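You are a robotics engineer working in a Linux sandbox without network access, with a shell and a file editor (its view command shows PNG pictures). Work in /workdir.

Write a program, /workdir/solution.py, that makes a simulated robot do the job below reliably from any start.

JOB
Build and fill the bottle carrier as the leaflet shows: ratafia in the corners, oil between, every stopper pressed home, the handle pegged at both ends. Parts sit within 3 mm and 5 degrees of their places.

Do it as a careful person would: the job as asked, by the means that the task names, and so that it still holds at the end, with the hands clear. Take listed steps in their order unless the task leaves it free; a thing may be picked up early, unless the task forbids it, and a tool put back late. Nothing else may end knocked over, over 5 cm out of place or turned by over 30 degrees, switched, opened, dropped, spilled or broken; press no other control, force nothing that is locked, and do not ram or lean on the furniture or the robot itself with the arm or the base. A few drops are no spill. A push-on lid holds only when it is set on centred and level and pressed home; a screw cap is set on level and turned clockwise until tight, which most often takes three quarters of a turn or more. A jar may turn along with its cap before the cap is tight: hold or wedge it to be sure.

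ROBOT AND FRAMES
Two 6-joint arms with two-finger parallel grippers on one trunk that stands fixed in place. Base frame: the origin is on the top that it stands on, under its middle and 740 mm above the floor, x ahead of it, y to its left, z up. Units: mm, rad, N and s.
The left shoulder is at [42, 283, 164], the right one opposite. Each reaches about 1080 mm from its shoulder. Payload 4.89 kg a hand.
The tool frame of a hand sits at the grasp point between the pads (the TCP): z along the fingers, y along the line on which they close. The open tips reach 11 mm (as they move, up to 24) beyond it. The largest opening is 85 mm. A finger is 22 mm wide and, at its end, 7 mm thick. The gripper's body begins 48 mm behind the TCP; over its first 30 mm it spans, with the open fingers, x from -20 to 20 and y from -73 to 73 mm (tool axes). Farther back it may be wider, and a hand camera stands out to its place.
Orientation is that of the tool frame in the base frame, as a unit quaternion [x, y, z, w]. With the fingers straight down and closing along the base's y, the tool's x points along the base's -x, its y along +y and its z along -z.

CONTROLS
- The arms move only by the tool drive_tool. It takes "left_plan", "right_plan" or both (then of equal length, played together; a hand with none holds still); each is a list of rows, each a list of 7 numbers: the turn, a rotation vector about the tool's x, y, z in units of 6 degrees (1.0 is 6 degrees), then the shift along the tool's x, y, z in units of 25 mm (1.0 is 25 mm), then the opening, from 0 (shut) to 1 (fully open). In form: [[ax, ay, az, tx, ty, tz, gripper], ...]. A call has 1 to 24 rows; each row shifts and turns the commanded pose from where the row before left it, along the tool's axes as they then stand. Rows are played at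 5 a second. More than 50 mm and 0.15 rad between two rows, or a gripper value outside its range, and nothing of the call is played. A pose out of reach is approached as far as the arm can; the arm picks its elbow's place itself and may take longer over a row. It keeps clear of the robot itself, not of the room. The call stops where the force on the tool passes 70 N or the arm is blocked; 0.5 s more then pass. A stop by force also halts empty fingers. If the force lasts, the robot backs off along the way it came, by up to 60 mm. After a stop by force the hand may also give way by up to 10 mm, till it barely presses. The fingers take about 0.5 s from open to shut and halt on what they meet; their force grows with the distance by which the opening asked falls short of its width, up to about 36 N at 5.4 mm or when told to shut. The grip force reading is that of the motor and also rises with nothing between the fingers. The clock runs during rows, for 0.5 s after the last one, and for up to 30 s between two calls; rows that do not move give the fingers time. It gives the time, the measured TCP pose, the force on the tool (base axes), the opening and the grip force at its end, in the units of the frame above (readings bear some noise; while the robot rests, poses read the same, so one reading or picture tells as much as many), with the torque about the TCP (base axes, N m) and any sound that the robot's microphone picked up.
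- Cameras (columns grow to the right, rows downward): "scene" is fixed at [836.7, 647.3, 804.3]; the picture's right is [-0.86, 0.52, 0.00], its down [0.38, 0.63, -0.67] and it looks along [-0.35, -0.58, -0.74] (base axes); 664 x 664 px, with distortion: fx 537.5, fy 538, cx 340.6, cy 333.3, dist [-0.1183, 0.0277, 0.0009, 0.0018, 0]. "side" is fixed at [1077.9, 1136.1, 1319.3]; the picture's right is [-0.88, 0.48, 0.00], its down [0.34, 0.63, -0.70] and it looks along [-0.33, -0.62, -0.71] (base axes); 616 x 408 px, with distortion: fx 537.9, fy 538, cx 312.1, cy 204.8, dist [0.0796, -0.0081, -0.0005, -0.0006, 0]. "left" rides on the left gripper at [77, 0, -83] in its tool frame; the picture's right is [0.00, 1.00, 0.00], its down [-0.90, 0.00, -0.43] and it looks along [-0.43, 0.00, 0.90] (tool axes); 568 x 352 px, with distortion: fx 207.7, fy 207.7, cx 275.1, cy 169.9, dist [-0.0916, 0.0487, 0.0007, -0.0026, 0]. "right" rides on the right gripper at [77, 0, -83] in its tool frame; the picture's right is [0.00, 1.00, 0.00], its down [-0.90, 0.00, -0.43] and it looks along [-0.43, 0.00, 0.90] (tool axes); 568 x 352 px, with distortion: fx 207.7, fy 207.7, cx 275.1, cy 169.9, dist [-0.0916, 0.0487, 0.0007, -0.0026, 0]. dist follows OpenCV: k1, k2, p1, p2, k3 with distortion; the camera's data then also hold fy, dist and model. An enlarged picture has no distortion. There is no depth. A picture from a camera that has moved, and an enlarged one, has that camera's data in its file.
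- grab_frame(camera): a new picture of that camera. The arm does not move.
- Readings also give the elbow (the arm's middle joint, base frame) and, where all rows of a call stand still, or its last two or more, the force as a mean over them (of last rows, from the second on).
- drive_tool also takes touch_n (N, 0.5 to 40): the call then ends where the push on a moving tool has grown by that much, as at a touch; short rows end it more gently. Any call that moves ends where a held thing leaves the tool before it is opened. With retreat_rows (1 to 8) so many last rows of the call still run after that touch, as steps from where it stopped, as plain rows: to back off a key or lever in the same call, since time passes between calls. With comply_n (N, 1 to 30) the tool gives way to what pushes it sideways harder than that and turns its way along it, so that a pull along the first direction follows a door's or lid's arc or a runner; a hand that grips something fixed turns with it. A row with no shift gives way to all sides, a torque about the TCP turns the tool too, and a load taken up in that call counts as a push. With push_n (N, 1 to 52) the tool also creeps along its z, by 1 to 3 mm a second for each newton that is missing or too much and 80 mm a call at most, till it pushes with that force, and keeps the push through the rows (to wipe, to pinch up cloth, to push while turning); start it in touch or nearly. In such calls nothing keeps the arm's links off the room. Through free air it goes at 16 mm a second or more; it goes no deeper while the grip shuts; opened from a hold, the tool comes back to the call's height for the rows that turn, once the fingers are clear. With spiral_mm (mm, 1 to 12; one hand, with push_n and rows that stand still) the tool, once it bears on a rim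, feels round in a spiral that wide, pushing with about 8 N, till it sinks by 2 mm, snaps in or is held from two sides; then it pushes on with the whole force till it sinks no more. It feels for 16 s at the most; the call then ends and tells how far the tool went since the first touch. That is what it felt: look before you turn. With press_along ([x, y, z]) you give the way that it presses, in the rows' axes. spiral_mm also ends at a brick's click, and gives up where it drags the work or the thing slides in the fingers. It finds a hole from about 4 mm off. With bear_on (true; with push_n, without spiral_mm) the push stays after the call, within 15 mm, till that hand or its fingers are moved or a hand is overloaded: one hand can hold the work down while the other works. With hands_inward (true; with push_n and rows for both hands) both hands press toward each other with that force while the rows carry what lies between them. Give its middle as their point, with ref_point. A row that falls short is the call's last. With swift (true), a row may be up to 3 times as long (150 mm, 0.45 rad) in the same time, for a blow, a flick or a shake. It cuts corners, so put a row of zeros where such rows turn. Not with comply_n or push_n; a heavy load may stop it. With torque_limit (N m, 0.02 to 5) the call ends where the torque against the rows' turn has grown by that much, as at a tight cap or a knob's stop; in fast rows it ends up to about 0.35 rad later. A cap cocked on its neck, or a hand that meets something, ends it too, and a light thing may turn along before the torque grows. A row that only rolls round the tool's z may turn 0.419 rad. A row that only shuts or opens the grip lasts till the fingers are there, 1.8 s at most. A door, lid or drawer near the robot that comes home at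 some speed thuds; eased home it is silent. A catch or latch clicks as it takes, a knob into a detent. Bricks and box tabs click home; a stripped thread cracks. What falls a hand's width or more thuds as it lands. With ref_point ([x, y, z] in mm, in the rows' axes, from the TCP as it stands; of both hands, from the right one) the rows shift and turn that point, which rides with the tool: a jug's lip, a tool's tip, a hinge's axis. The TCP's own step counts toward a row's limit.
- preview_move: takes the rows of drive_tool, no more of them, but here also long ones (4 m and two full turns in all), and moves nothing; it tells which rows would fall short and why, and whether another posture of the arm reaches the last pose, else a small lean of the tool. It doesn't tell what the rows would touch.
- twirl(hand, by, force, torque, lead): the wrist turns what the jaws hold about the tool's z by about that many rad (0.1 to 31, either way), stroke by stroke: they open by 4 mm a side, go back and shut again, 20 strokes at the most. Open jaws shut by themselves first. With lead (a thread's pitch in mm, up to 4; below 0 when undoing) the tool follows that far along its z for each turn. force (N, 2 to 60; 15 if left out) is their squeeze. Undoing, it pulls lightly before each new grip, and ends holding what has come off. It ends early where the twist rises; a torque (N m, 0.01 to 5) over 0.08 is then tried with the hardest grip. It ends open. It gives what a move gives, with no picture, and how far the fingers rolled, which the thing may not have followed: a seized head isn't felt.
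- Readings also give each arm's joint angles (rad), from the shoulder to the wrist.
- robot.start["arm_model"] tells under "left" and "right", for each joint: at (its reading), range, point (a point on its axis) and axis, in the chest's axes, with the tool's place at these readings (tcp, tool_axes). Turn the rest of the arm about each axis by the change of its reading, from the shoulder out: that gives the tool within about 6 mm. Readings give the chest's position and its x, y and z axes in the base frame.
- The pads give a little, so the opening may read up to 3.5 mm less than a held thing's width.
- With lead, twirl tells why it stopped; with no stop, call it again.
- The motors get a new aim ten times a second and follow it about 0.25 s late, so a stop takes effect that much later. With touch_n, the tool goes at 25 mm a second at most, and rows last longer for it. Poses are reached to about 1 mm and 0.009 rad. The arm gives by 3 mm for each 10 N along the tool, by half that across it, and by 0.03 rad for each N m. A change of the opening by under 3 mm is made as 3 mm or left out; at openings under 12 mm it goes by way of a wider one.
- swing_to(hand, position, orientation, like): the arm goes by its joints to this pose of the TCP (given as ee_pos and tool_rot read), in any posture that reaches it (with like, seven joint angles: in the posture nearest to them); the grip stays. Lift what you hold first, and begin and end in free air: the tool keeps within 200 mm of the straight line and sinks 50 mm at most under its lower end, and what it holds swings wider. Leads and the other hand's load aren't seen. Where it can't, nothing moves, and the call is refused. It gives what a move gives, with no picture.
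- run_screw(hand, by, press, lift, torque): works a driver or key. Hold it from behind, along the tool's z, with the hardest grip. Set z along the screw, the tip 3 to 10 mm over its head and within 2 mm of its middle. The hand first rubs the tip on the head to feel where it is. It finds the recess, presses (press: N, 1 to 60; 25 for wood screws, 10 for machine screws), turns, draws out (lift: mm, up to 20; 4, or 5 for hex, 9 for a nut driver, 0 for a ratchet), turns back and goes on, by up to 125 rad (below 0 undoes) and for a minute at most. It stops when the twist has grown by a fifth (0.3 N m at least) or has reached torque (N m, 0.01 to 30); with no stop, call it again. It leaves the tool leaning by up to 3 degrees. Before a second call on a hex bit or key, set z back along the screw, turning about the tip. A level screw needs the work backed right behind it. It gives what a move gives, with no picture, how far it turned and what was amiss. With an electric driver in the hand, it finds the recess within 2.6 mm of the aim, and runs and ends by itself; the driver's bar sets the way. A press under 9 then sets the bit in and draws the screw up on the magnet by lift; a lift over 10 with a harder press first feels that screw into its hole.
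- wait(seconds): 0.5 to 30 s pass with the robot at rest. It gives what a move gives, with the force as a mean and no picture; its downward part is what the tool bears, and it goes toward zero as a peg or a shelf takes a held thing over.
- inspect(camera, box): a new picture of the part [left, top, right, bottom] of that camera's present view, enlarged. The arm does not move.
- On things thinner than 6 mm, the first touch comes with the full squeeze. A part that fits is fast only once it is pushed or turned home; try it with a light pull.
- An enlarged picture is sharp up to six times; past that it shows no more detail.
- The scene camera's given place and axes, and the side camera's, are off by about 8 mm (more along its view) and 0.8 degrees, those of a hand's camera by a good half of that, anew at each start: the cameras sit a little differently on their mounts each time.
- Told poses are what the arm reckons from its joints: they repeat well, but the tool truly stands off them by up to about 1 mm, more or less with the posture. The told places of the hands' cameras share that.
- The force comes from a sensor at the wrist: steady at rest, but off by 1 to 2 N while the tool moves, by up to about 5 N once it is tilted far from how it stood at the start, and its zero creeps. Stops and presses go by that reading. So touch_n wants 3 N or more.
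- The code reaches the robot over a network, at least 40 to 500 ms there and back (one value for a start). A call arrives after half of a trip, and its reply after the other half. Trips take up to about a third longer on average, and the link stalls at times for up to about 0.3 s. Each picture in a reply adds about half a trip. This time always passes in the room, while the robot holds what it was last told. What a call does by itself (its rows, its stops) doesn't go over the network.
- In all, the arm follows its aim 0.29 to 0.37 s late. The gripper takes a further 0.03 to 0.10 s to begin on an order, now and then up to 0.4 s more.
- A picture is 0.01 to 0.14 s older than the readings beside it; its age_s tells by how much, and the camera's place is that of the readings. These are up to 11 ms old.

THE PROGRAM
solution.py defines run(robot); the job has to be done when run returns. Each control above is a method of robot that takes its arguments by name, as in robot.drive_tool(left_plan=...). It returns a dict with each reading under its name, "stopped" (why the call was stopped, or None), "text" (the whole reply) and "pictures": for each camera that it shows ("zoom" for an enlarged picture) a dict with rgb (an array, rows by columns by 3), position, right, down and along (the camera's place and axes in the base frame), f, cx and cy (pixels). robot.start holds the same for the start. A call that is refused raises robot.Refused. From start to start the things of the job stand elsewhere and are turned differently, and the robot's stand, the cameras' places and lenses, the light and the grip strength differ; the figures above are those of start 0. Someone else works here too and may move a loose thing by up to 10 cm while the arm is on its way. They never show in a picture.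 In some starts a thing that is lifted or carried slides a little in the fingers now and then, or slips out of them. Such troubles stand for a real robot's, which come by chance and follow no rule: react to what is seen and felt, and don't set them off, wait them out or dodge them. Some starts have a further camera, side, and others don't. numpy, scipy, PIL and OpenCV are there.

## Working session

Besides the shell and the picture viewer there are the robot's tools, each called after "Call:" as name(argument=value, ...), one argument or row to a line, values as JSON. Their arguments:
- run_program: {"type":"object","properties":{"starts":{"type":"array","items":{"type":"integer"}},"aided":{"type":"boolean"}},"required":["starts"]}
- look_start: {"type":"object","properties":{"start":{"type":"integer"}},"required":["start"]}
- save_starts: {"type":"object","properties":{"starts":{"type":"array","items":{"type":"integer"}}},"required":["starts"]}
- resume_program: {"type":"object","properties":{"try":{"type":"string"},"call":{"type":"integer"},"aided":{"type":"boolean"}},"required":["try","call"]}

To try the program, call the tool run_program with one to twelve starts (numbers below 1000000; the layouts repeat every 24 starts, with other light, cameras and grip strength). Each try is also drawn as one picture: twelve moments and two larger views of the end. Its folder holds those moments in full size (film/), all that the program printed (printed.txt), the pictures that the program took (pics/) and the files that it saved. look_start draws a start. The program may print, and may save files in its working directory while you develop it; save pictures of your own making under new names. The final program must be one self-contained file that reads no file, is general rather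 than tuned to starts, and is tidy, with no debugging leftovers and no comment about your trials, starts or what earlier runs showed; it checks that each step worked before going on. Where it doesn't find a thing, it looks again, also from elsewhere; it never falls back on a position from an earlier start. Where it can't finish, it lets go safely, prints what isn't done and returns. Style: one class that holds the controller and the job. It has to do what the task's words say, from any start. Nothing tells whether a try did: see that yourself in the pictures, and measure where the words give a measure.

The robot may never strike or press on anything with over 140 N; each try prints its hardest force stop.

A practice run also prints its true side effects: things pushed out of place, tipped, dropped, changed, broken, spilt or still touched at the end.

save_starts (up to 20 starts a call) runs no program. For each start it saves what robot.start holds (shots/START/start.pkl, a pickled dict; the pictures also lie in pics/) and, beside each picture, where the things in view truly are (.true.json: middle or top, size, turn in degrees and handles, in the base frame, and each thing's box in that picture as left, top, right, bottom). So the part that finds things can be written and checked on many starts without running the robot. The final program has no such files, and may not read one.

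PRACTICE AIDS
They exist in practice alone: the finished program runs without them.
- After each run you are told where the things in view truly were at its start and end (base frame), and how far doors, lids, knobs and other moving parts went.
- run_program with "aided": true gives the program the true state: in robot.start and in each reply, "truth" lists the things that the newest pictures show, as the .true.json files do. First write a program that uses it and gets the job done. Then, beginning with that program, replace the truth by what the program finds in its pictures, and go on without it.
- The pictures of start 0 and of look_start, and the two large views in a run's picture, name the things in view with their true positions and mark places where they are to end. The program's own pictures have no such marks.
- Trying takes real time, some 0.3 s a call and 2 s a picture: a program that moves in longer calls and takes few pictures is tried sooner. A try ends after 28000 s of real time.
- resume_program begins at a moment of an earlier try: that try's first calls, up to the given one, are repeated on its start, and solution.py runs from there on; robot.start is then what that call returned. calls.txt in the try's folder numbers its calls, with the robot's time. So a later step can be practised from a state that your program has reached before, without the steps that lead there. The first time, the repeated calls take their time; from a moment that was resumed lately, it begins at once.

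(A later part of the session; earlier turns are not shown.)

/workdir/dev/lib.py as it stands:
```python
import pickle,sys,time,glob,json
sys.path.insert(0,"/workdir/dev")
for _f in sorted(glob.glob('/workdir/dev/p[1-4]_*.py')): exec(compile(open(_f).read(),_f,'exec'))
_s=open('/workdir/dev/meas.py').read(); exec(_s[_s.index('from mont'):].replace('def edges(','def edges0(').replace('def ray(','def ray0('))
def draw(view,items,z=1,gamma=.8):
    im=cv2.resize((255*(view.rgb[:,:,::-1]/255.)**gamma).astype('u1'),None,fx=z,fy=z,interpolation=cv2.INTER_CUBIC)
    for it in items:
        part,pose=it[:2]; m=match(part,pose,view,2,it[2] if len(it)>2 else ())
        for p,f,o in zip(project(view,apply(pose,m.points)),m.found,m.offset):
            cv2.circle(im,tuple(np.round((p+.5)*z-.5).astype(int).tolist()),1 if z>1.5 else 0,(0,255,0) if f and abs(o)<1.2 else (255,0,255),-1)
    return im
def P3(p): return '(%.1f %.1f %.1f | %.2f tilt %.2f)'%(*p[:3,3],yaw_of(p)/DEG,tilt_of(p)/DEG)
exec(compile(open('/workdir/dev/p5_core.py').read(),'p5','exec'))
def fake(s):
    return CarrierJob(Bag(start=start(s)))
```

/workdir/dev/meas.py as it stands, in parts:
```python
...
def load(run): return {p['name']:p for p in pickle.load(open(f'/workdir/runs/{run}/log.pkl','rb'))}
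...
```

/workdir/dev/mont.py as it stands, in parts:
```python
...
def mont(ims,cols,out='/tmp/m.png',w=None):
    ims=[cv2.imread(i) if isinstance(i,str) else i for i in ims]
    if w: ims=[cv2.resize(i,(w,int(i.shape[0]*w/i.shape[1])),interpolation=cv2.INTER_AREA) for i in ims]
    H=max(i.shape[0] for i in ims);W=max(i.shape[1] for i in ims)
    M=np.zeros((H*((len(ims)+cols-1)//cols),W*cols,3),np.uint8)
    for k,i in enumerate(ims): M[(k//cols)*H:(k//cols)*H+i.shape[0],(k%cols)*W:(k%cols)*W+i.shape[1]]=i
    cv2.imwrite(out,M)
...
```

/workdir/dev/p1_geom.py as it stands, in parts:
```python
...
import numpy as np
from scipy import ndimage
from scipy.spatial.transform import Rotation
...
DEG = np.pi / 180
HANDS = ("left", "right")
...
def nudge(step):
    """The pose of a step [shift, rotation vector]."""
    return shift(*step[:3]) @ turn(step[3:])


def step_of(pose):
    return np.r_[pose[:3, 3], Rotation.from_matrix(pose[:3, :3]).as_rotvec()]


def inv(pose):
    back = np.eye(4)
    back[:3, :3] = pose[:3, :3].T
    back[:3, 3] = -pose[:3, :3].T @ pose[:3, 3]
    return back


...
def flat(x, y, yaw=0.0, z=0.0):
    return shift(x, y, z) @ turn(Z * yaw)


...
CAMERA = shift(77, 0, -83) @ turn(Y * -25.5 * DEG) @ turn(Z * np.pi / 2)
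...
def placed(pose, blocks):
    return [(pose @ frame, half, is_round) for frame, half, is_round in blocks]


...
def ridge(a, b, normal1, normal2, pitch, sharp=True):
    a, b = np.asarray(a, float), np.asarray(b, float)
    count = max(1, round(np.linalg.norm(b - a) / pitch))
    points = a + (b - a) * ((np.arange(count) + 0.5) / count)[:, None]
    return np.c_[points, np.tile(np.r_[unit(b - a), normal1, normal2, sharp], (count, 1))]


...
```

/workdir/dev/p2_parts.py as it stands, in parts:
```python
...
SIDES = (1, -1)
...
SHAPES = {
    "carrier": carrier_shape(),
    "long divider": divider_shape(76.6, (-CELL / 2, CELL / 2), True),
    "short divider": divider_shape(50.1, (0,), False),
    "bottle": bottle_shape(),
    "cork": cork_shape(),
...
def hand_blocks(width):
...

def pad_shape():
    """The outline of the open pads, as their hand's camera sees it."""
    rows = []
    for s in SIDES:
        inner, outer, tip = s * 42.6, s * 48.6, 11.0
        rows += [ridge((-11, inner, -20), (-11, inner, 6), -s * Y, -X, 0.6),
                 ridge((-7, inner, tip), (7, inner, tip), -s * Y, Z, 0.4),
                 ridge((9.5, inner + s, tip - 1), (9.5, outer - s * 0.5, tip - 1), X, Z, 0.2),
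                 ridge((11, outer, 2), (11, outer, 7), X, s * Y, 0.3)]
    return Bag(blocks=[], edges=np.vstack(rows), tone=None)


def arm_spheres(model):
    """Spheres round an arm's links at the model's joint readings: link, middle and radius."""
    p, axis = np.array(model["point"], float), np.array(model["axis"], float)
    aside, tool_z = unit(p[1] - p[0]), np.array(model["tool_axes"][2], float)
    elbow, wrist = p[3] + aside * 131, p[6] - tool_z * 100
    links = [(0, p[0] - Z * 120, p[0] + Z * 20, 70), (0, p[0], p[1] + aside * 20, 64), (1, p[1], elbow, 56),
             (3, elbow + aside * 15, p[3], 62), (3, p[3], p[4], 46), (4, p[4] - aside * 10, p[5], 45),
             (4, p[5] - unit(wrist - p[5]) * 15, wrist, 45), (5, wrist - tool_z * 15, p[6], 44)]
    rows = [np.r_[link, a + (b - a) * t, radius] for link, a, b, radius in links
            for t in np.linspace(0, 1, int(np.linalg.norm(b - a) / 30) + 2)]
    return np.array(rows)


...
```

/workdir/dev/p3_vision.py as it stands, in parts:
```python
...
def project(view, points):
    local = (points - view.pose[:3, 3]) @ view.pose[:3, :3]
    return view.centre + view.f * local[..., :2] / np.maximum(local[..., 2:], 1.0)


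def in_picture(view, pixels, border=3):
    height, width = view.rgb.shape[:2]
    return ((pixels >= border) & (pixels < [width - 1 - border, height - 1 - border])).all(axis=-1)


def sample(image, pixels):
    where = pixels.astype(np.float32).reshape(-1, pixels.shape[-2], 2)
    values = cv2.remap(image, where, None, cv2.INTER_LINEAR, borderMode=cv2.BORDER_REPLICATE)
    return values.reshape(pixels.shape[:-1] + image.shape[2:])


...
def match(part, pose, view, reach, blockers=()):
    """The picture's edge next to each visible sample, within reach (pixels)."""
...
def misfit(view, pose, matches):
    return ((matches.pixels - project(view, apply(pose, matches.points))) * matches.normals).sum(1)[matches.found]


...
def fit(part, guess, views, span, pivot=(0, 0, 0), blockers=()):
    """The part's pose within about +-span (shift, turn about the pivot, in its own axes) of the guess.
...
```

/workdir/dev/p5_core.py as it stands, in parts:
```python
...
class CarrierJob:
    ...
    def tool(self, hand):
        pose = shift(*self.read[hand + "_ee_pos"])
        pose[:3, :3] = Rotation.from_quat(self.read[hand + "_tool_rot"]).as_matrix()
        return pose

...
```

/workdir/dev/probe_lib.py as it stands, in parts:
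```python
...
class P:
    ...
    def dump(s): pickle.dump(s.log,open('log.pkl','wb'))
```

Call:
run_program(
  starts=[0,1,2,10,11,13,15,21],
  aided=true,
)

```text
start 0: the program ran to its end; ended at 105 s after 48 calls; force stops 0; side effects: none; picture: runs/008_start0/film.png
truly, at the start (base frame, mm): wooden bottle carrier middle [457.0, 30.0, 29.0], turned 80.0 degrees; long divider middle [364.0, -179.0, 37.0], turned 71.0 degrees; short divider middle [448.0, -209.0, 37.0], turned 71.0 degrees; short divider middle [406.0, -194.0, 37.0], turned 71.0 degrees; small ratafia bottle middle [586.0, -118.0, 63.0], turned 41.0 degrees; small oil bottle middle [594.0, -231.0, 63.0], turned 72.0 degrees; small ratafia bottle middle [538.0, -306.0, 63.0], turned 177.0 degrees; small ratafia bottle middle [525.0, 221.0, 63.0], turned 115.0 degrees; small oil bottle middle [497.0, 336.0, 63.0], turned -22.0 degrees; small ratafia bottle middle [600.0, 235.0, 63.0], turned 90.0 degrees; carrier handle middle [412.0, 441.0, 100.0], turned -178.0 degrees; handle peg middle [640.0, 25.0, 9.0], turned -91.0 degrees; handle peg middle [565.0, 114.0, 9.0], turned 103.0 degrees; cork stopper middle [418.0, 221.0, 21.0], turned 94.0 degrees; cork stopper middle [415.0, 269.0, 21.0], turned 94.0 degrees; cork stopper middle [412.0, 317.0, 21.0], turned 94.0 degrees
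truly, at the end (base frame, mm): wooden bottle carrier middle [457.0, 30.0, 29.0], turned 80.0 degrees; long divider middle [364.0, -179.0, 37.0], turned 71.0 degrees; short divider middle [448.0, -209.0, 37.0], turned 71.0 degrees; short divider middle [406.0, -194.0, 37.0], turned 71.0 degrees; small ratafia bottle middle [586.0, -118.0, 63.0], turned 41.0 degrees; small oil bottle middle [594.0, -231.0, 63.0], turned 72.0 degrees; small ratafia bottle middle [538.0, -306.0, 63.0], turned 177.0 degrees; small ratafia bottle middle [525.0, 221.0, 63.0], turned 115.0 degrees; small oil bottle middle [497.0, 336.0, 63.0], turned -22.0 degrees; small ratafia bottle middle [600.0, 235.0, 63.0], turned 90.0 degrees; carrier handle middle [412.0, 441.0, 100.0], turned -178.0 degrees; handle peg middle [640.0, 25.0, 9.0], turned -91.0 degrees; handle peg middle [565.0, 114.0, 9.0], turned 103.0 degrees; cork stopper middle [418.0, 221.0, 21.0], turned 94.0 degrees; cork stopper middle [415.0, 269.0, 21.0], turned 94.0 degrees; cork stopper middle [412.0, 317.0, 21.0], turned 94.0 degrees

start 1: the program ran to its end; ended at 125 s after 48 calls; force stops 0; side effects: none; picture: runs/008_start1/film.png
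truly, at the start (base frame, mm): wooden bottle carrier middle [416.0, -70.0, 29.0], turned 6.0 degrees; long divider middle [383.0, -306.0, 37.0], turned 73.0 degrees; short divider middle [469.0, -332.0, 37.0], turned 73.0 degrees; short divider middle [426.0, -319.0, 37.0], turned 73.0 degrees; small ratafia bottle middle [419.0, -180.0, 63.0], turned 90.0 degrees; small oil bottle middle [542.0, -291.0, 63.0], turned 114.0 degrees; small ratafia bottle middle [541.0, -382.0, 63.0], turned -135.0 degrees; small ratafia bottle middle [527.0, 74.0, 63.0], turned 106.0 degrees; small oil bottle middle [554.0, 233.0, 63.0], turned 118.0 degrees; small ratafia bottle middle [627.0, 144.0, 63.0], turned 111.0 degrees; carrier handle middle [474.0, 356.0, 100.0], turned -173.0 degrees; handle peg middle [665.0, -59.0, 9.0], turned -60.0 degrees; handle peg middle [612.0, 77.0, 9.0], turned 55.0 degrees; cork stopper middle [457.0, 73.0, 21.0], turned 101.0 degrees; cork stopper middle [447.0, 120.0, 21.0], turned 101.0 degrees; cork stopper middle [438.0, 167.0, 21.0], turned 101.0 degrees
truly, at the end (base frame, mm): wooden bottle carrier middle [416.0, -70.0, 29.0], turned 6.0 degrees; long divider middle [383.0, -306.0, 37.0], turned 73.0 degrees; short divider middle [469.0, -332.0, 37.0], turned 73.0 degrees; short divider middle [426.0, -319.0, 37.0], turned 73.0 degrees; small ratafia bottle middle [419.0, -180.0, 63.0], turned 90.0 degrees; small oil bottle middle [542.0, -291.0, 63.0], turned 114.0 degrees; small ratafia bottle middle [541.0, -382.0, 63.0], turned -135.0 degrees; small ratafia bottle middle [527.0, 74.0, 63.0], turned 106.0 degrees; small oil bottle middle [554.0, 233.0, 63.0], turned 118.0 degrees; small ratafia bottle middle [627.0, 144.0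, 63.0], turned 111.0 degrees; carrier handle middle [474.0, 356.0, 100.0], turned -173.0 degrees; handle peg middle [665.0, -59.0, 9.0], turned -60.0 degrees; handle peg middle [612.0, 77.0, 9.0], turned 55.0 degrees; cork stopper middle [457.0, 73.0, 21.0], turned 101.0 degrees; cork stopper middle [447.0, 120.0, 21.0], turned 101.0 degrees; cork stopper middle [438.0, 167.0, 21.0], turned 101.0 degrees

start 2: the program ran to its end; ended at 102 s after 48 calls; force stops 0; side effects: none; picture: runs/008_start2/film.png
truly, at the start (base frame, mm): wooden bottle carrier middle [448.0, -91.0, 29.0], turned -141.0 degrees; long divider middle [356.0, -345.0, 37.0], turned 96.0 degrees; short divider middle [446.0, -335.0, 37.0], turned 96.0 degrees; short divider middle [401.0, -340.0, 37.0], turned 96.0 degrees; small ratafia bottle middle [513.0, -247.0, 63.0], turned 60.0 degrees; small oil bottle middle [590.0, -350.0, 63.0], turned 50.0 degrees; small ratafia bottle middle [407.0, -476.0, 63.0], turned 111.0 degrees; small ratafia bottle middle [529.0, 58.0, 63.0], turned 81.0 degrees; small oil bottle middle [507.0, 157.0, 63.0], turned 111.0 degrees; small ratafia bottle middle [591.0, 167.0, 63.0], turned 111.0 degrees; carrier handle middle [453.0, 279.0, 100.0], turned 177.0 degrees; handle peg middle [602.0, -78.0, 9.0], turned 116.0 degrees; handle peg middle [663.0, -65.0, 9.0], turned 99.0 degrees; cork stopper middle [391.0, 64.0, 21.0], turned 63.0 degrees; cork stopper middle [413.0, 107.0, 21.0], turned 63.0 degrees; cork stopper middle [435.0, 149.0, 21.0], turned 63.0 degrees
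truly, at the end (base frame, mm): wooden bottle carrier middle [448.0, -91.0, 29.0], turned -141.0 degrees; long divider middle [356.0, -345.0, 37.0], turned 96.0 degrees; short divider middle [446.0, -335.0, 37.0], turned 96.0 degrees; short divider middle [401.0, -340.0, 37.0], turned 96.0 degrees; small ratafia bottle middle [513.0, -247.0, 63.0], turned 60.0 degrees; small oil bottle middle [590.0, -350.0, 63.0], turned 50.0 degrees; small ratafia bottle middle [407.0, -476.0, 63.0], turned 111.0 degrees; small ratafia bottle middle [529.0, 58.0, 63.0], turned 81.0 degrees; small oil bottle middle [507.0, 157.0, 63.0], turned 111.0 degrees; small ratafia bottle middle [591.0, 167.0, 63.0], turned 111.0 degrees; carrier handle middle [453.0, 279.0, 100.0], turned 177.0 degrees; handle peg middle [602.0, -78.0, 9.0], turned 116.0 degrees; handle peg middle [663.0, -65.0, 9.0], turned 99.0 degrees; cork stopper middle [391.0, 64.0, 21.0], turned 63.0 degrees; cork stopper middle [413.0, 107.0, 21.0], turned 63.0 degrees; cork stopper middle [435.0, 149.0, 21.0], turned 63.0 degrees

start 10: the program ran to its end; ended at 101 s after 48 calls; force stops 0; side effects: none; picture: runs/008_start10/film.png
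truly, at the start (base frame, mm): wooden bottle carrier middle [469.0, -5.0, 29.0], turned 87.0 degrees; long divider middle [347.0, -217.0, 37.0], turned 89.0 degrees; short divider middle [437.0, -219.0, 37.0], turned 89.0 degrees; short divider middle [392.0, -218.0, 37.0], turned 89.0 degrees; small ratafia bottle middle [531.0, -161.0, 63.0], turned 68.0 degrees; small oil bottle middle [624.0, -162.0, 63.0], turned 106.0 degrees; small ratafia bottle middle [428.0, -335.0, 63.0], turned -20.0 degrees; small ratafia bottle middle [497.0, 165.0, 63.0], turned 83.0 degrees; small oil bottle middle [593.0, 279.0, 63.0], turned 89.0 degrees; small ratafia bottle middle [493.0, 284.0, 63.0], turned 109.0 degrees; carrier handle middle [328.0, 324.0, 100.0], turned 180.0 degrees; handle peg middle [628.0, 18.0, 9.0], turned -164.0 degrees; handle peg middle [587.0, 134.0, 9.0], turned 86.0 degrees; cork stopper middle [401.0, 152.0, 21.0], turned 89.0 degrees; cork stopper middle [402.0, 200.0, 21.0], turned 89.0 degrees; cork stopper middle [403.0, 248.0, 21.0], turned 89.0 degrees
truly, at the end (base frame, mm): wooden bottle carrier middle [469.0, -5.0, 29.0], turned 87.0 degrees; long divider middle [347.0, -217.0, 37.0], turned 89.0 degrees; short divider middle [437.0, -219.0, 37.0], turned 89.0 degrees; short divider middle [392.0, -218.0, 37.0], turned 89.0 degrees; small ratafia bottle middle [531.0, -161.0, 63.0], turned 68.0 degrees; small oil bottle middle [624.0, -162.0, 63.0], turned 106.0 degrees; small ratafia bottle middle [428.0, -335.0, 63.0], turned -20.0 degrees; small ratafia bottle middle [497.0, 165.0, 63.0], turned 83.0 degrees; small oil bottle middle [593.0, 279.0, 63.0], turned 89.0 degrees; small ratafia bottle middle [493.0, 284.0, 63.0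], turned 109.0 degrees; carrier handle middle [328.0, 324.0, 100.0], turned 180.0 degrees; handle peg middle [628.0, 18.0, 9.0], turned -164.0 degrees; handle peg middle [587.0, 134.0, 9.0], turned 86.0 degrees; cork stopper middle [401.0, 152.0, 21.0], turned 89.0 degrees; cork stopper middle [402.0, 200.0, 21.0], turned 89.0 degrees; cork stopper middle [403.0, 248.0, 21.0], turned 89.0 degrees

start 11: the program ran to its end; ended at 107 s after 48 calls; force stops 0; side effects: none; picture: runs/008_start11/film.png
truly, at the start (base frame, mm): wooden bottle carrier middle [432.0, -25.0, 29.0], turned 93.0 degrees; long divider middle [349.0, -270.0, 37.0], turned 94.0 degrees; short divider middle [438.0, -265.0, 37.0], turned 94.0 degrees; short divider middle [394.0, -267.0, 37.0], turned 94.0 degrees; small ratafia bottle middle [645.0, -99.0, 63.0], turned 99.0 degrees; small oil bottle middle [609.0, -248.0, 63.0], turned 61.0 degrees; small ratafia bottle middle [501.0, -334.0, 63.0], turned 118.0 degrees; small ratafia bottle middle [528.0, 144.0, 63.0], turned 92.0 degrees; small oil bottle middle [512.0, 220.0, 63.0], turned -154.0 degrees; small ratafia bottle middle [620.0, 152.0, 63.0], turned -106.0 degrees; carrier handle middle [365.0, 389.0, 100.0], turned -178.0 degrees; handle peg middle [658.0, -28.0, 9.0], turned -65.0 degrees; handle peg middle [651.0, 71.0, 9.0], turned 58.0 degrees; cork stopper middle [406.0, 122.0, 21.0], turned 91.0 degrees; cork stopper middle [405.0, 170.0, 21.0], turned 91.0 degrees; cork stopper middle [404.0, 218.0, 21.0], turned 91.0 degrees
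truly, at the end (base frame, mm): wooden bottle carrier middle [432.0, -25.0, 29.0], turned 93.0 degrees; long divider middle [349.0, -270.0, 37.0], turned 94.0 degrees; short divider middle [438.0, -265.0, 37.0], turned 94.0 degrees; short divider middle [394.0, -267.0, 37.0], turned 94.0 degrees; small ratafia bottle middle [645.0, -99.0, 63.0], turned 99.0 degrees; small oil bottle middle [609.0, -248.0, 63.0], turned 61.0 degrees; small ratafia bottle middle [501.0, -334.0, 63.0], turned 118.0 degrees; small ratafia bottle middle [528.0, 144.0, 63.0], turned 92.0 degrees; small oil bottle middle [512.0, 220.0, 63.0], turned -154.0 degrees; small ratafia bottle middle [620.0, 152.0, 63.0], turned -106.0 degrees; carrier handle middle [365.0, 389.0, 100.0], turned -178.0 degrees; handle peg middle [658.0, -28.0, 9.0], turned -65.0 degrees; handle peg middle [651.0, 71.0, 9.0], turned 58.0 degrees; cork stopper middle [406.0, 122.0, 21.0], turned 91.0 degrees; cork stopper middle [405.0, 170.0, 21.0], turned 91.0 degrees; cork stopper middle [404.0, 218.0, 21.0], turned 91.0 degrees

start 13: the program ran to its end; ended at 101 s after 48 calls; force stops 0; side effects: none; picture: runs/008_start13/film.png
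truly, at the start (base frame, mm): wooden bottle carrier middle [412.0, 37.0, 29.0], turned 97.0 degrees; long divider middle [358.0, -172.0, 37.0], turned 61.0 degrees; short divider middle [437.0, -215.0, 37.0], turned 61.0 degrees; short divider middle [397.0, -194.0, 37.0], turned 61.0 degrees; small ratafia bottle middle [547.0, -101.0, 63.0], turned 88.0 degrees; small oil bottle middle [579.0, -201.0, 63.0], turned 80.0 degrees; small ratafia bottle middle [569.0, -299.0, 63.0], turned 69.0 degrees; small ratafia bottle middle [501.0, 196.0, 63.0], turned 100.0 degrees; small oil bottle middle [533.0, 336.0, 63.0], turned 104.0 degrees; small ratafia bottle middle [600.0, 283.0, 63.0], turned 83.0 degrees; carrier handle middle [334.0, 439.0, 100.0], turned -153.0 degrees; handle peg middle [525.0, 74.0, 9.0], turned -10.0 degrees; handle peg middle [601.0, 36.0, 9.0], turned 100.0 degrees; cork stopper middle [399.0, 189.0, 21.0], turned 82.0 degrees; cork stopper middle [406.0, 237.0, 21.0], turned 82.0 degrees; cork stopper middle [413.0, 284.0, 21.0], turned 82.0 degrees
truly, at the end (base frame, mm): wooden bottle carrier middle [412.0, 37.0, 29.0], turned 97.0 degrees; long divider middle [358.0, -172.0, 37.0], turned 61.0 degrees; short divider middle [437.0, -215.0, 37.0], turned 61.0 degrees; short divider middle [397.0, -194.0, 37.0], turned 61.0 degrees; small ratafia bottle middle [547.0, -101.0, 63.0], turned 88.0 degrees; small oil bottle middle [579.0, -201.0, 63.0], turned 80.0 degrees; small ratafia bottle middle [569.0, -299.0, 63.0], turned 69.0 degrees; small ratafia bottle middle [501.0, 196.0, 63.0], turned 100.0 degrees; small oil bottle middle [533.0, 336.0, 63.0], turned 104.0 degrees; small ratafia bottle middle [600.0, 283.0, 63.0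], turned 83.0 degrees; carrier handle middle [334.0, 439.0, 100.0], turned -153.0 degrees; handle peg middle [525.0, 74.0, 9.0], turned -10.0 degrees; handle peg middle [601.0, 36.0, 9.0], turned 100.0 degrees; cork stopper middle [399.0, 189.0, 21.0], turned 82.0 degrees; cork stopper middle [406.0, 237.0, 21.0], turned 82.0 degrees; cork stopper middle [413.0, 284.0, 21.0], turned 82.0 degrees

start 15: the program ran to its end; ended at 72 s after 36 calls; force stops 0; side effects: none; picture: runs/008_start15/film.png
truly, at the start (base frame, mm): wooden bottle carrier middle [190.0, 0.0, 29.0], turned -90.0 degrees; long divider middle [331.0, 218.0, 37.0], turned -72.0 degrees; short divider middle [245.0, 191.0, 37.0], turned -72.0 degrees; short divider middle [288.0, 205.0, 37.0], turned -72.0 degrees; small ratafia bottle middle [62.0, 181.0, 63.0], turned -112.0 degrees; small oil bottle middle [141.0, 147.0, 63.0], turned -22.0 degrees; small ratafia bottle middle [167.0, 336.0, 63.0], turned -52.0 degrees; small ratafia bottle middle [168.0, -140.0, 63.0], turned -97.0 degrees; small oil bottle middle [142.0, -238.0, 63.0], turned -36.0 degrees; small ratafia bottle middle [21.0, -182.0, 63.0], turned -86.0 degrees; carrier handle middle [277.0, -398.0, 100.0], turned -16.0 degrees; handle peg middle [71.0, 58.0, 9.0], turned -55.0 degrees; handle peg middle [91.0, -111.0, 9.0], turned -119.0 degrees; cork stopper middle [315.0, -149.0, 21.0], turned -112.0 degrees; cork stopper middle [297.0, -194.0, 21.0], turned -112.0 degrees; cork stopper middle [279.0, -238.0, 21.0], turned -112.0 degrees
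truly, at the end (base frame, mm): wooden bottle carrier middle [190.0, 0.0, 29.0], turned -90.0 degrees; long divider middle [331.0, 218.0, 37.0], turned -72.0 degrees; short divider middle [245.0, 191.0, 37.0], turned -72.0 degrees; short divider middle [288.0, 205.0, 37.0], turned -72.0 degrees; small ratafia bottle middle [62.0, 181.0, 63.0], turned -112.0 degrees; small oil bottle middle [141.0, 147.0, 63.0], turned -22.0 degrees; small ratafia bottle middle [167.0, 336.0, 63.0], turned -52.0 degrees; small ratafia bottle middle [168.0, -140.0, 63.0], turned -97.0 degrees; small oil bottle middle [142.0, -238.0, 63.0], turned -36.0 degrees; small ratafia bottle middle [21.0, -182.0, 63.0], turned -86.0 degrees; carrier handle middle [277.0, -398.0, 100.0], turned -16.0 degrees; handle peg middle [71.0, 58.0, 9.0], turned -55.0 degrees; handle peg middle [91.0, -111.0, 9.0], turned -119.0 degrees; cork stopper middle [315.0, -149.0, 21.0], turned -112.0 degrees; cork stopper middle [297.0, -194.0, 21.0], turned -112.0 degrees; cork stopper middle [279.0, -238.0, 21.0], turned -112.0 degrees

start 21: the program ran to its end; ended at 100 s after 48 calls; force stops 0; side effects: none; picture: runs/008_start21/film.png
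truly, at the start (base frame, mm): wooden bottle carrier middle [470.0, -47.0, 29.0], turned 85.0 degrees; long divider middle [262.0, -260.0, 37.0], turned 100.0 degrees; short divider middle [351.0, -244.0, 37.0], turned 100.0 degrees; short divider middle [306.0, -252.0, 37.0], turned 100.0 degrees; small ratafia bottle middle [522.0, -207.0, 63.0], turned 60.0 degrees; small oil bottle middle [632.0, -212.0, 63.0], turned 12.0 degrees; small ratafia bottle middle [467.0, -433.0, 63.0], turned 64.0 degrees; small ratafia bottle middle [488.0, 120.0, 63.0], turned 80.0 degrees; small oil bottle middle [488.0, 188.0, 63.0], turned 107.0 degrees; small ratafia bottle middle [644.0, 171.0, 63.0], turned 110.0 degrees; carrier handle middle [464.0, 325.0, 100.0], turned -166.0 degrees; handle peg middle [618.0, -123.0, 9.0], turned 139.0 degrees; handle peg middle [619.0, -38.0, 9.0], turned 97.0 degrees; cork stopper middle [414.0, 109.0, 21.0], turned 89.0 degrees; cork stopper middle [415.0, 157.0, 21.0], turned 89.0 degrees; cork stopper middle [416.0, 205.0, 21.0], turned 89.0 degrees
truly, at the end (base frame, mm): wooden bottle carrier middle [470.0, -47.0, 29.0], turned 85.0 degrees; long divider middle [262.0, -260.0, 37.0], turned 100.0 degrees; short divider middle [351.0, -244.0, 37.0], turned 100.0 degrees; short divider middle [306.0, -252.0, 37.0], turned 100.0 degrees; small ratafia bottle middle [522.0, -207.0, 63.0], turned 60.0 degrees; small oil bottle middle [632.0, -212.0, 63.0], turned 12.0 degrees; small ratafia bottle middle [467.0, -433.0, 63.0], turned 64.0 degrees; small ratafia bottle middle [488.0, 120.0, 63.0], turned 80.0 degrees; small oil bottle middle [488.0, 188.0, 63.0], turned 107.0 degrees; small ratafia bottle middle [644.0, 171.0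, 63.0], turned 110.0 degrees; carrier handle middle [464.0, 325.0, 100.0], turned -166.0 degrees; handle peg middle [618.0, -123.0, 9.0], turned 139.0 degrees; handle peg middle [619.0, -38.0, 9.0], turned 97.0 degrees; cork stopper middle [414.0, 109.0, 21.0], turned 89.0 degrees; cork stopper middle [415.0, 157.0, 21.0], turned 89.0 degrees; cork stopper middle [416.0, 205.0, 21.0], turned 89.0 degrees
```

```bash
cd /workdir/dev; cat >> lib.py <<'E'
def views_of(run,mounts=None,pre=''):
    out=[]
    for p in pickle.load(open(f'/workdir/runs/{run}/log.pkl','rb')):
        if not p['name'].startswith(pre): continue
        m=mounts[p['hand']] if mounts else CAMERA
        v=Bag(rgb=cv2.imdecode(p['png'],1),pose=p['tool']@m,f=p['f'],centre=p['centre'],blockers=placed(p['tool'],hand_blocks(max(p['width'],0))),slopes={},hand=p['hand'],tool=p['tool'],name=p['name'],width=p['width'])
        out.append(v)
    return out
from lay import things as truth_of
S8=[0,1,2,10,11,13,15,21]
E
cat > /tmp/a.py <<'E'
exec(open('/workdir/dev/lib.py').read())
ims=[]
for s in (0,1,11):
    V=views_of(f'008_start{s}',pre='pads')
    for v in V[:2]: ims.append((255*(v.rgb[:,:,::-1]/255.)**.7).astype('u1'))
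    print([v.width for v in V],V[0].f)
mont(ims,2)
E
python3 /tmp/a.py
```

```text
[85.3, 85.3, 85.3, 85.3, 85.3, 85.3] 432.9
[85.3, 85.3, 85.3, 85.3, 85.3, 85.3] 432.9
[85.0, 85.0, 85.0, 85.0, 85.0, 85.0] 432.9
```

View /tmp/m.png

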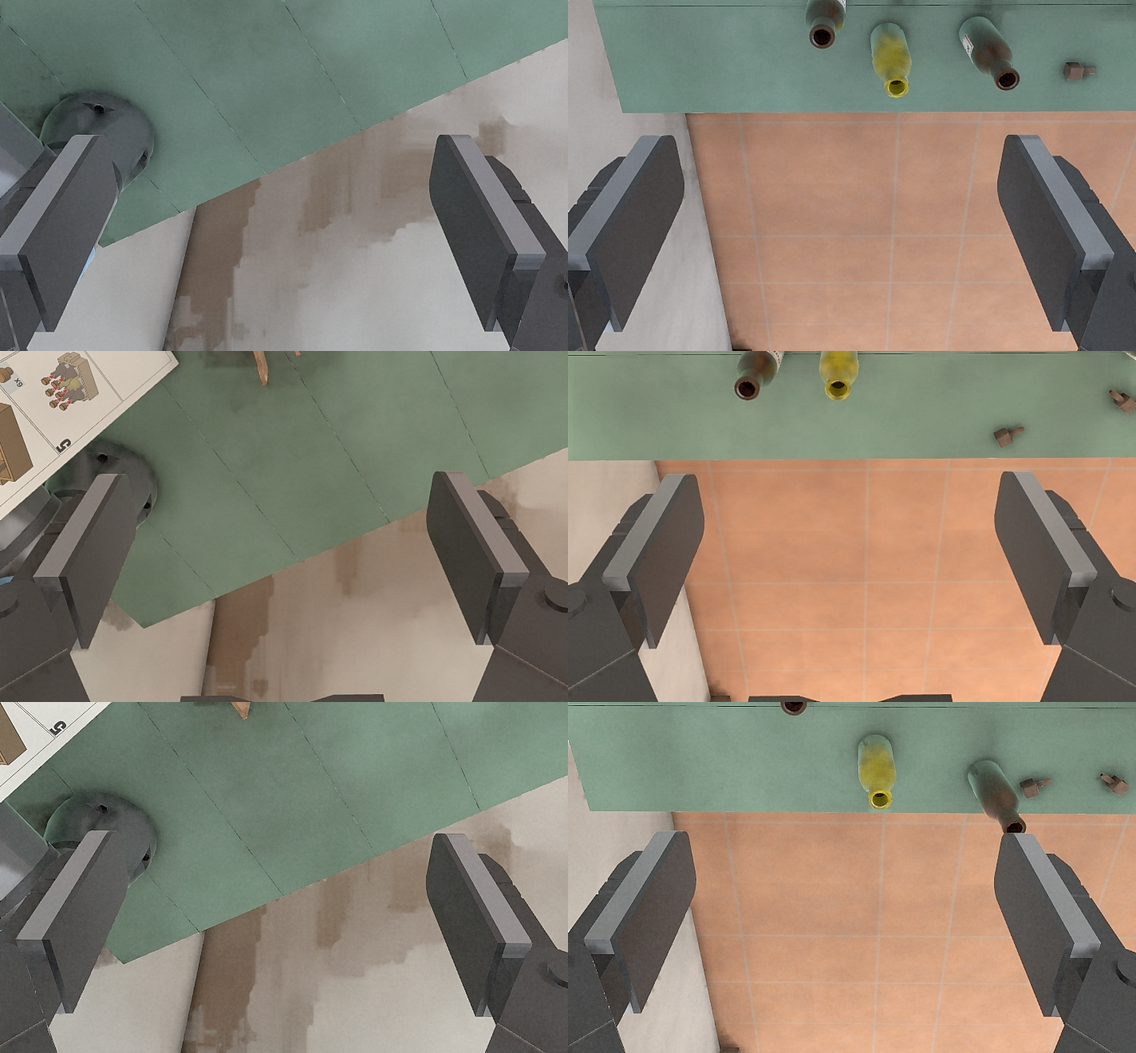

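```bash
cd /workdir/dev; sed -i 's/^from scipy import ndimage/from scipy import ndimage, optimize/' p1_geom.py; cat > /tmp/padfit.py <<'E'
exec(open('/workdir/dev/lib.py').read())
def pads(p):
    inner,outer,hx,tip,ftip,base=p; rows=[]
    for s in SIDES:
        i,o=s*inner,s*outer
        rows+=[ridge((-hx,i,-22),(-hx,i,6),-s*Y,-X,.8),ridge((hx,i,-22),(hx,i,6),-s*Y,X,.8),
               ridge((-7,i,tip),(7,i,tip),-s*Y,Z,.4),ridge((hx,s*43.8,ftip),(hx,s*47.6,ftip),X,Z,.2),
               ridge((hx,o,-22),(hx,o,6),X,s*Y,.8),ridge((hx,s*43.8,base),(hx,s*47.6,base),X,-Z,.3)]
    return np.vstack(rows)
p0=np.array([42.6,48.8,11,11,8.5,-26.5])
data=[]
for s in S8:
    C=[t for t in truth_of(s) if 'wooden' in t['name']][0]; C=flat(*C['centre'][:2],C['yaw']*DEG)
    V=views_of(f'008_start{s}')
    for h in HANDS:
        P=[v for v in V if v.hand==h and v.name=='pads']; W=[v for v in V if v.hand==h and v.name!='pads']
        for v in P: v.pose=CAMERA; v.blockers=[]
        part=Bag(blocks=[],edges=pads(p0),tone=None)
        r=fit(part,np.eye(4),P,[12,12,12,0,0,0]); mount=inv(r.pose)@CAMERA
        for v in W: v.pose=v.tool@mount
        fs=[fit(SHAPES['carrier'],C,[v],[10,10,0,0,0,.05]) for v in W]
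        data.append(Bag(s=s,h=h,P=P,W=[v for v,f in zip(W,fs) if f.count>80 and f.share>.4],poses=[f.pose for f in fs if f.count>80 and f.share>.4],mount=mount,C=C,C0=C))
        print(s,h,step_of(inv(CAMERA)@mount)[:3],round(r.share,2),[(int(f.count),round(f.share,2)) for f in fs])
p=p0
for it in range(4):
    part=Bag(blocks=[],edges=pads(p),tone=None); E=part.edges
    JJ=np.zeros((6,6)); Jr=np.zeros(6)
    for d in data:
        for v in d.P: v.pose=d.mount
        ms=[match(part,np.eye(4),v,[5,4,3,3][it]) for v in d.P]
        for m in ms: m.idx=np.array([np.argmin(abs(E[:,:3]-q).sum(1)) for q in m.points])
        mc=[match(SHAPES['carrier'],d.poses[k] if it==0 else d.C,v,2) for k,v in enumerate(d.W)]
        def res(u,pp=None):
            mount=d.mount@nudge(u[:6]*[1,1,1,.01,.01,.01]); out=[]
            for v,m in zip(d.P,ms):
                v.pose=mount
                if pp is not None: m.points=pads(pp)[m.idx,:3]
                out.append(misfit(v,np.eye(4),m)*.5)
            for v,m in zip(d.W,mc):
                v.pose=v.tool@mount; out.append(misfit(v,d.C@flat(u[6],u[7],u[8]*.01),m)*(1 if v.name!='carrier' else .35))
            return np.concatenate(out)
        r=optimize.least_squares(res,np.zeros(9),loss='cauchy',f_scale=.5)
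        e=res(r.x); w=1/(1+(e/.5)**2)
        A=np.array([(res(r.x+k*1e-4)-e)*1e4 for k in np.eye(9)]).T; B=np.array([(res(r.x,p+k*1e-4)-e)*1e4 for k in np.eye(6)]).T; res(r.x,p)
        A,B,ew=A*np.sqrt(w)[:,None],B*np.sqrt(w)[:,None],e*np.sqrt(w); B=B-A@np.linalg.lstsq(A,B,rcond=None)[0]
        JJ+=B.T@B; Jr+=B.T@ew
        d.mount=d.mount@nudge(r.x[:6]*[1,1,1,.01,.01,.01]); d.C=d.C@flat(r.x[6],r.x[7],r.x[8]*.01)
        if it==3:
            st=step_of(inv(CAMERA)@d.mount); n=sum(m.found.sum() for m in ms)
            print(d.s,d.h,st[:3],st[3:]/DEG,P3(d.C),P3(d.C0),np.median(abs(e[:n])*2).round(2),np.median(abs(e[n:])).round(2))
    p=p-np.linalg.solve(JJ,Jr); print(p,np.sqrt(np.diag(np.linalg.inv(JJ))))
pickle.dump({(d.s,d.h):(d.mount,d.C) for d in data},open('/tmp/mounts.pkl','wb'))
mont([draw(d.P[1],[(part,np.eye(4))],1.5) for d in data[:4]],2)
E
time python3 /tmp/padfit.py
```

```text
0 left [ 0.67  2.21 -0.13] 0.64 [(185, np.float64(0.98)), (559, np.float64(0.98)), (510, np.float64(0.97)), (491, np.float64(0.95)), (518, np.float64(0.94)), (512, np.float64(0.98)), (461, np.float64(0.9)), (450, np.float64(0.85))]
0 right [ 2.62 -1.97  3.05] 0.7 [(109, np.float64(0.92)), (553, np.float64(0.97)), (309, np.float64(0.81)), (479, np.float64(0.84)), (516, np.float64(0.91)), (372, np.float64(0.91)), (468, np.float64(0.93)), (471, np.float64(0.92))]
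1 left [-0.14  2.81  1.17] 0.73 [(0, np.float64(0.0)), (430, np.float64(0.87)), (197, np.float64(0.9)), (528, np.float64(0.92)), (497, np.float64(0.86)), (275, np.float64(0.94)), (471, np.float64(0.82)), (501, np.float64(0.87))]
1 right [ 0.08 -0.44 -5.37] 0.72 [(279, np.float64(0.78)), (531, np.float64(0.92)), (499, np.float64(0.86)), (453, np.float64(0.81)), (489, np.float64(0.87)), (466, np.float64(0.92)), (505, np.float64(0.9)), (459, np.float64(0.81))]
2 left [ 3.96 -5.44  3.13] 0.64 [(0, np.float64(0.0)), (346, np.float64(0.94)), (268, np.float64(0.94)), (497, np.float64(0.87)), (513, np.float64(0.9)), (259, np.float64(0.92)), (473, np.float64(0.86)), (500, np.float64(0.91))]
2 right [-0.2   2.29  0.99] 0.7 [(222, np.float64(0.76)), (466, np.float64(0.82)), (478, np.float64(0.83)), (430, np.float64(0.82)), (485, np.float64(0.93)), (508, np.float64(0.98)), (478, np.float64(0.93)), (433, np.float64(0.81))]
10 left [-2.36  2.23  5.77] 0.68 [(122, np.float64(0.96)), (542, np.float64(0.95)), (472, np.float64(0.92)), (465, np.float64(0.9)), (544, np.float64(0.95)), (440, np.float64(0.97)), (385, np.float64(0.76)), (371, np.float64(0.7))]
10 right [-0.67 -0.21 -4.66] 0.67 [(143, np.float64(0.85)), (535, np.float64(0.94)), (431, np.float64(0.92)), (479, np.float64(0.91)), (527, np.float64(0.97)), (514, np.float64(0.95)), (464, np.float64(0.92)), (459, np.float64(0.88))]
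11 left [-0.09 -2.93  6.62] 0.71 [(144, np.float64(0.97)), (492, np.float64(0.89)), (378, np.float64(0.94)), (506, np.float64(0.88)), (523, np.float64(0.91)), (331, np.float64(0.91)), (464, np.float64(0.92)), (477, np.float64(0.91))]
11 right [ 1.63 -1.99 -2.22] 0.7 [(194, np.float64(0.83)), (539, np.float64(0.95)), (543, np.float64(0.96)), (461, np.float64(0.83)), (508, np.float64(0.95)), (463, np.float64(0.89)), (481, np.float64(0.94)), (479, np.float64(0.9))]
13 left [-5.08  2.29  4.82] 0.7 [(235, np.float64(0.85)), (548, np.float64(0.94)), (480, np.float64(0.85)), (476, np.float64(0.88)), (466, np.float64(0.92)), (464, np.float64(0.94)), (434, np.float64(0.86)), (460, np.float64(0.88))]
13 right [-3.72  0.14 -3.43] 0.75 [(141, np.float64(0.89)), (468, np.float64(0.95)), (314, np.float64(0.92)), (473, np.float64(0.83)), (543, np.float64(0.95)), (277, np.float64(0.87)), (472, np.float64(0.92)), (477, np.float64(0.9))]
15 left [-1.06  3.48  4.56] 0.62 [(291, np.float64(0.95)), (4, np.float64(1.0)), (247, np.float64(0.98)), (514, np.float64(0.96)), (554, np.float64(0.97)), (190, np.float64(1.0))]
15 right [2.54 1.08 1.46] 0.74 [(281, np.float64(0.95)), (75, np.float64(0.99)), (229, np.float64(0.94)), (517, np.float64(0.95)), (549, np.float64(0.96)), (199, np.float64(0.98))]
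21 left [-3.02 -0.56 -1.35] 0.79 [(25, np.float64(0.96)), (525, np.float64(0.98)), (325, np.float64(0.91)), (478, np.float64(0.9)), (517, np.float64(0.91)), (376, np.float64(0.99)), (467, np.float64(0.91)), (472, np.float64(0.89))]
21 right [-3.96 -0.08 -3.75] 0.71 [(171, np.float64(0.81)), (512, np.float64(0.9)), (473, np.float64(0.92)), (474, np.float64(0.91)), (509, np.float64(0.95)), (497, np.float64(0.95)), (460, np.float64(0.91)), (446, np.float64(0.87))]
[ 42.72  49.3   11.    11.08   7.97 -26.45] [0.02 0.03 0.02 0.06 0.07 0.05]
[ 42.75  49.41  10.97  11.09   7.94 -26.4 ] [0.02 0.03 0.01 0.06 0.06 0.05]
[ 42.76  49.45  10.96  11.09   7.94 -26.37] [0.02 0.03 0.01 0.06 0.06 0.05]
0 left [ 0.03  1.91 -1.16] [-0.12  0.07 -0.45] (456.6 30.7 0.0 | 79.91 tilt 0.00) (457.0 30.0 0.0 | 80.00 tilt 0.00) 0.17 0.19
0 right [ 2.59 -1.6   2.63] [0.36 0.05 0.06] (457.1 30.6 0.0 | 79.87 tilt 0.00) (457.0 30.0 0.0 | 80.00 tilt 0.00) 0.14 0.2
1 left [1.1  2.32 0.47] [-0.07 -0.48  0.31] (415.0 -68.8 0.0 | 5.70 tilt 0.00) (416.0 -70.0 0.0 | 6.00 tilt 0.00) 0.27 0.33
1 right [ 0.11 -0.54 -6.59] [0.05 0.19 0.42] (415.8 -69.3 0.0 | 5.77 tilt 0.00) (416.0 -70.0 0.0 | 6.00 tilt 0.00) 0.11 0.16
2 left [ 4.19 -5.51  2.39] [ 0.2  -0.03  0.23] (446.3 -91.0 0.0 | -140.71 tilt 0.00) (448.0 -91.0 0.0 | -141.00 tilt 0.00) 0.22 0.24
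2 right [0.65 2.13 0.63] [ 0.05 -0.3   0.25] (447.7 -90.8 0.0 | -140.64 tilt 0.00) (448.0 -91.0 0.0 | -141.00 tilt 0.00) 0.1 0.22
10 left [-0.96  1.21  4.98] [-0.52 -0.41  0.53] (469.0 -5.2 0.0 | 86.63 tilt 0.00) (469.0 -5.0 0.0 | 87.00 tilt 0.00) 0.2 0.24
10 right [-2.07 -0.64 -5.68] [-0.18  0.35 -0.53] (469.2 -5.0 0.0 | 86.64 tilt 0.00) (469.0 -5.0 0.0 | 87.00 tilt 0.00) 0.08 0.15
11 left [ 0.63 -3.24  6.16] [-0.12 -0.41 -0.07] (431.6 -24.8 0.0 | 93.50 tilt 0.00) (432.0 -25.0 0.0 | 93.00 tilt 0.00) 0.13 0.14
11 right [ 1.81 -1.75 -3.37] [ 0.26 -0.18 -0.26] (431.8 -24.8 0.0 | 93.45 tilt 0.00) (432.0 -25.0 0.0 | 93.00 tilt 0.00) 0.16 0.18
13 left [-5.3   1.73  3.83] [-0.23  0.24  0.28] (412.7 37.8 0.0 | 97.24 tilt 0.00) (412.0 37.0 0.0 | 97.00 tilt 0.00) 0.13 0.2
13 right [-3.42  0.45 -4.05] [ 0.35 -0.11  0.07] (412.3 37.0 0.0 | 97.21 tilt 0.00) (412.0 37.0 0.0 | 97.00 tilt 0.00) 0.1 0.14
15 left [-0.47  3.17  3.89] [-0.15 -0.1   0.4 ] (190.6 1.5 0.0 | -90.13 tilt 0.00) (190.0 0.0 0.0 | -90.00 tilt 0.00) 0.12 0.17
15 right [1.9  0.85 0.74] [-0.04  0.37  0.16] (190.4 0.6 0.0 | -90.04 tilt 0.00) (190.0 0.0 0.0 | -90.00 tilt 0.00) 0.15 0.18
21 left [-3.95 -0.85 -1.94] [ 0.08  0.3  -0.33] (468.9 -46.2 0.0 | 85.11 tilt 0.00) (470.0 -47.0 0.0 | 85.00 tilt 0.00) 0.19 0.17
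21 right [-4.17 -0.95 -3.83] [-0.44  0.06 -0.07] (469.9 -46.2 0.0 | 85.11 tilt 0.00) (470.0 -47.0 0.0 | 85.00 tilt 0.00) 0.13 0.23
[ 42.77  49.46  10.96  11.1    7.93 -26.37] [0.02 0.03 0.01 0.06 0.06 0.05]
real	0m26.808s
user	0m34.698s
sys	0m3.239s
```

```bash
cd /workdir/dev; python3 - <<'E'
s=open('p2_parts.py').read()
a=s.index('def pad_shape'); b=s.index('def arm_spheres')
s=s[:a]+'''def pad_shape():
    """The edges of the open pads, as their hand's camera sees them."""
    rows = []
    for s in SIDES:
        inner, outer = s * 42.75, s * 49.45
        rows += [ridge((x, y, -22), (x, y, 6), n1, n2, 0.8)
                 for x, y, n1, n2 in ((-11, inner, -s * Y, -X), (11, inner, -s * Y, X), (11, outer, X, s * Y))]
        rows += [ridge((11, s * 43.8, z), (11, s * 47.6, z), X, Z * np.sign(z), 0.25) for z in (7.95, -26.4)]
        rows.append(ridge((-7, inner, 11.1), (7, inner, 11.1), -s * Y, Z, 0.4))
    return Bag(blocks=[], edges=np.vstack(rows), tone=None)


PADS = pad_shape()


'''+s[b:]
open('p2_parts.py','w').write(s)
E
cat >> lib.py <<'E'
def survey_views(s):
    M=pickle.load(open('/tmp/mounts.pkl','rb'))
    return views_of(f'008_start{s}',{h:M[s,h][0] for h in HANDS},'survey')
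E
cat > /tmp/a.py <<'E'
exec(open('/workdir/dev/lib.py').read())
def fused(V,z,px=1.5):
    xs=np.arange(250,720,px); ys=np.arange(-480,520,px)
    G=np.stack(np.meshgrid(xs,ys,[z],indexing='ij'),-1)[:,:,0]
    st=[]
    for v in V:
        p=project(v,G); im=sample(v.rgb,p).astype('f4'); im[~in_picture(v,p)]=np.nan
        t=np.nanmedian(im.reshape(-1,3),0); st.append(im/t*[70,100,85])
    return np.clip(np.nan_to_num(np.nanmedian(st,0)),0,255).astype('u1')[:,:,::-1]
V=survey_views(13)
mont([fused(V,z) for z in (12,35,60,125,170,0)],2)
E
python3 /tmp/a.py 2>/dev/null
```

```text
(no output)
```

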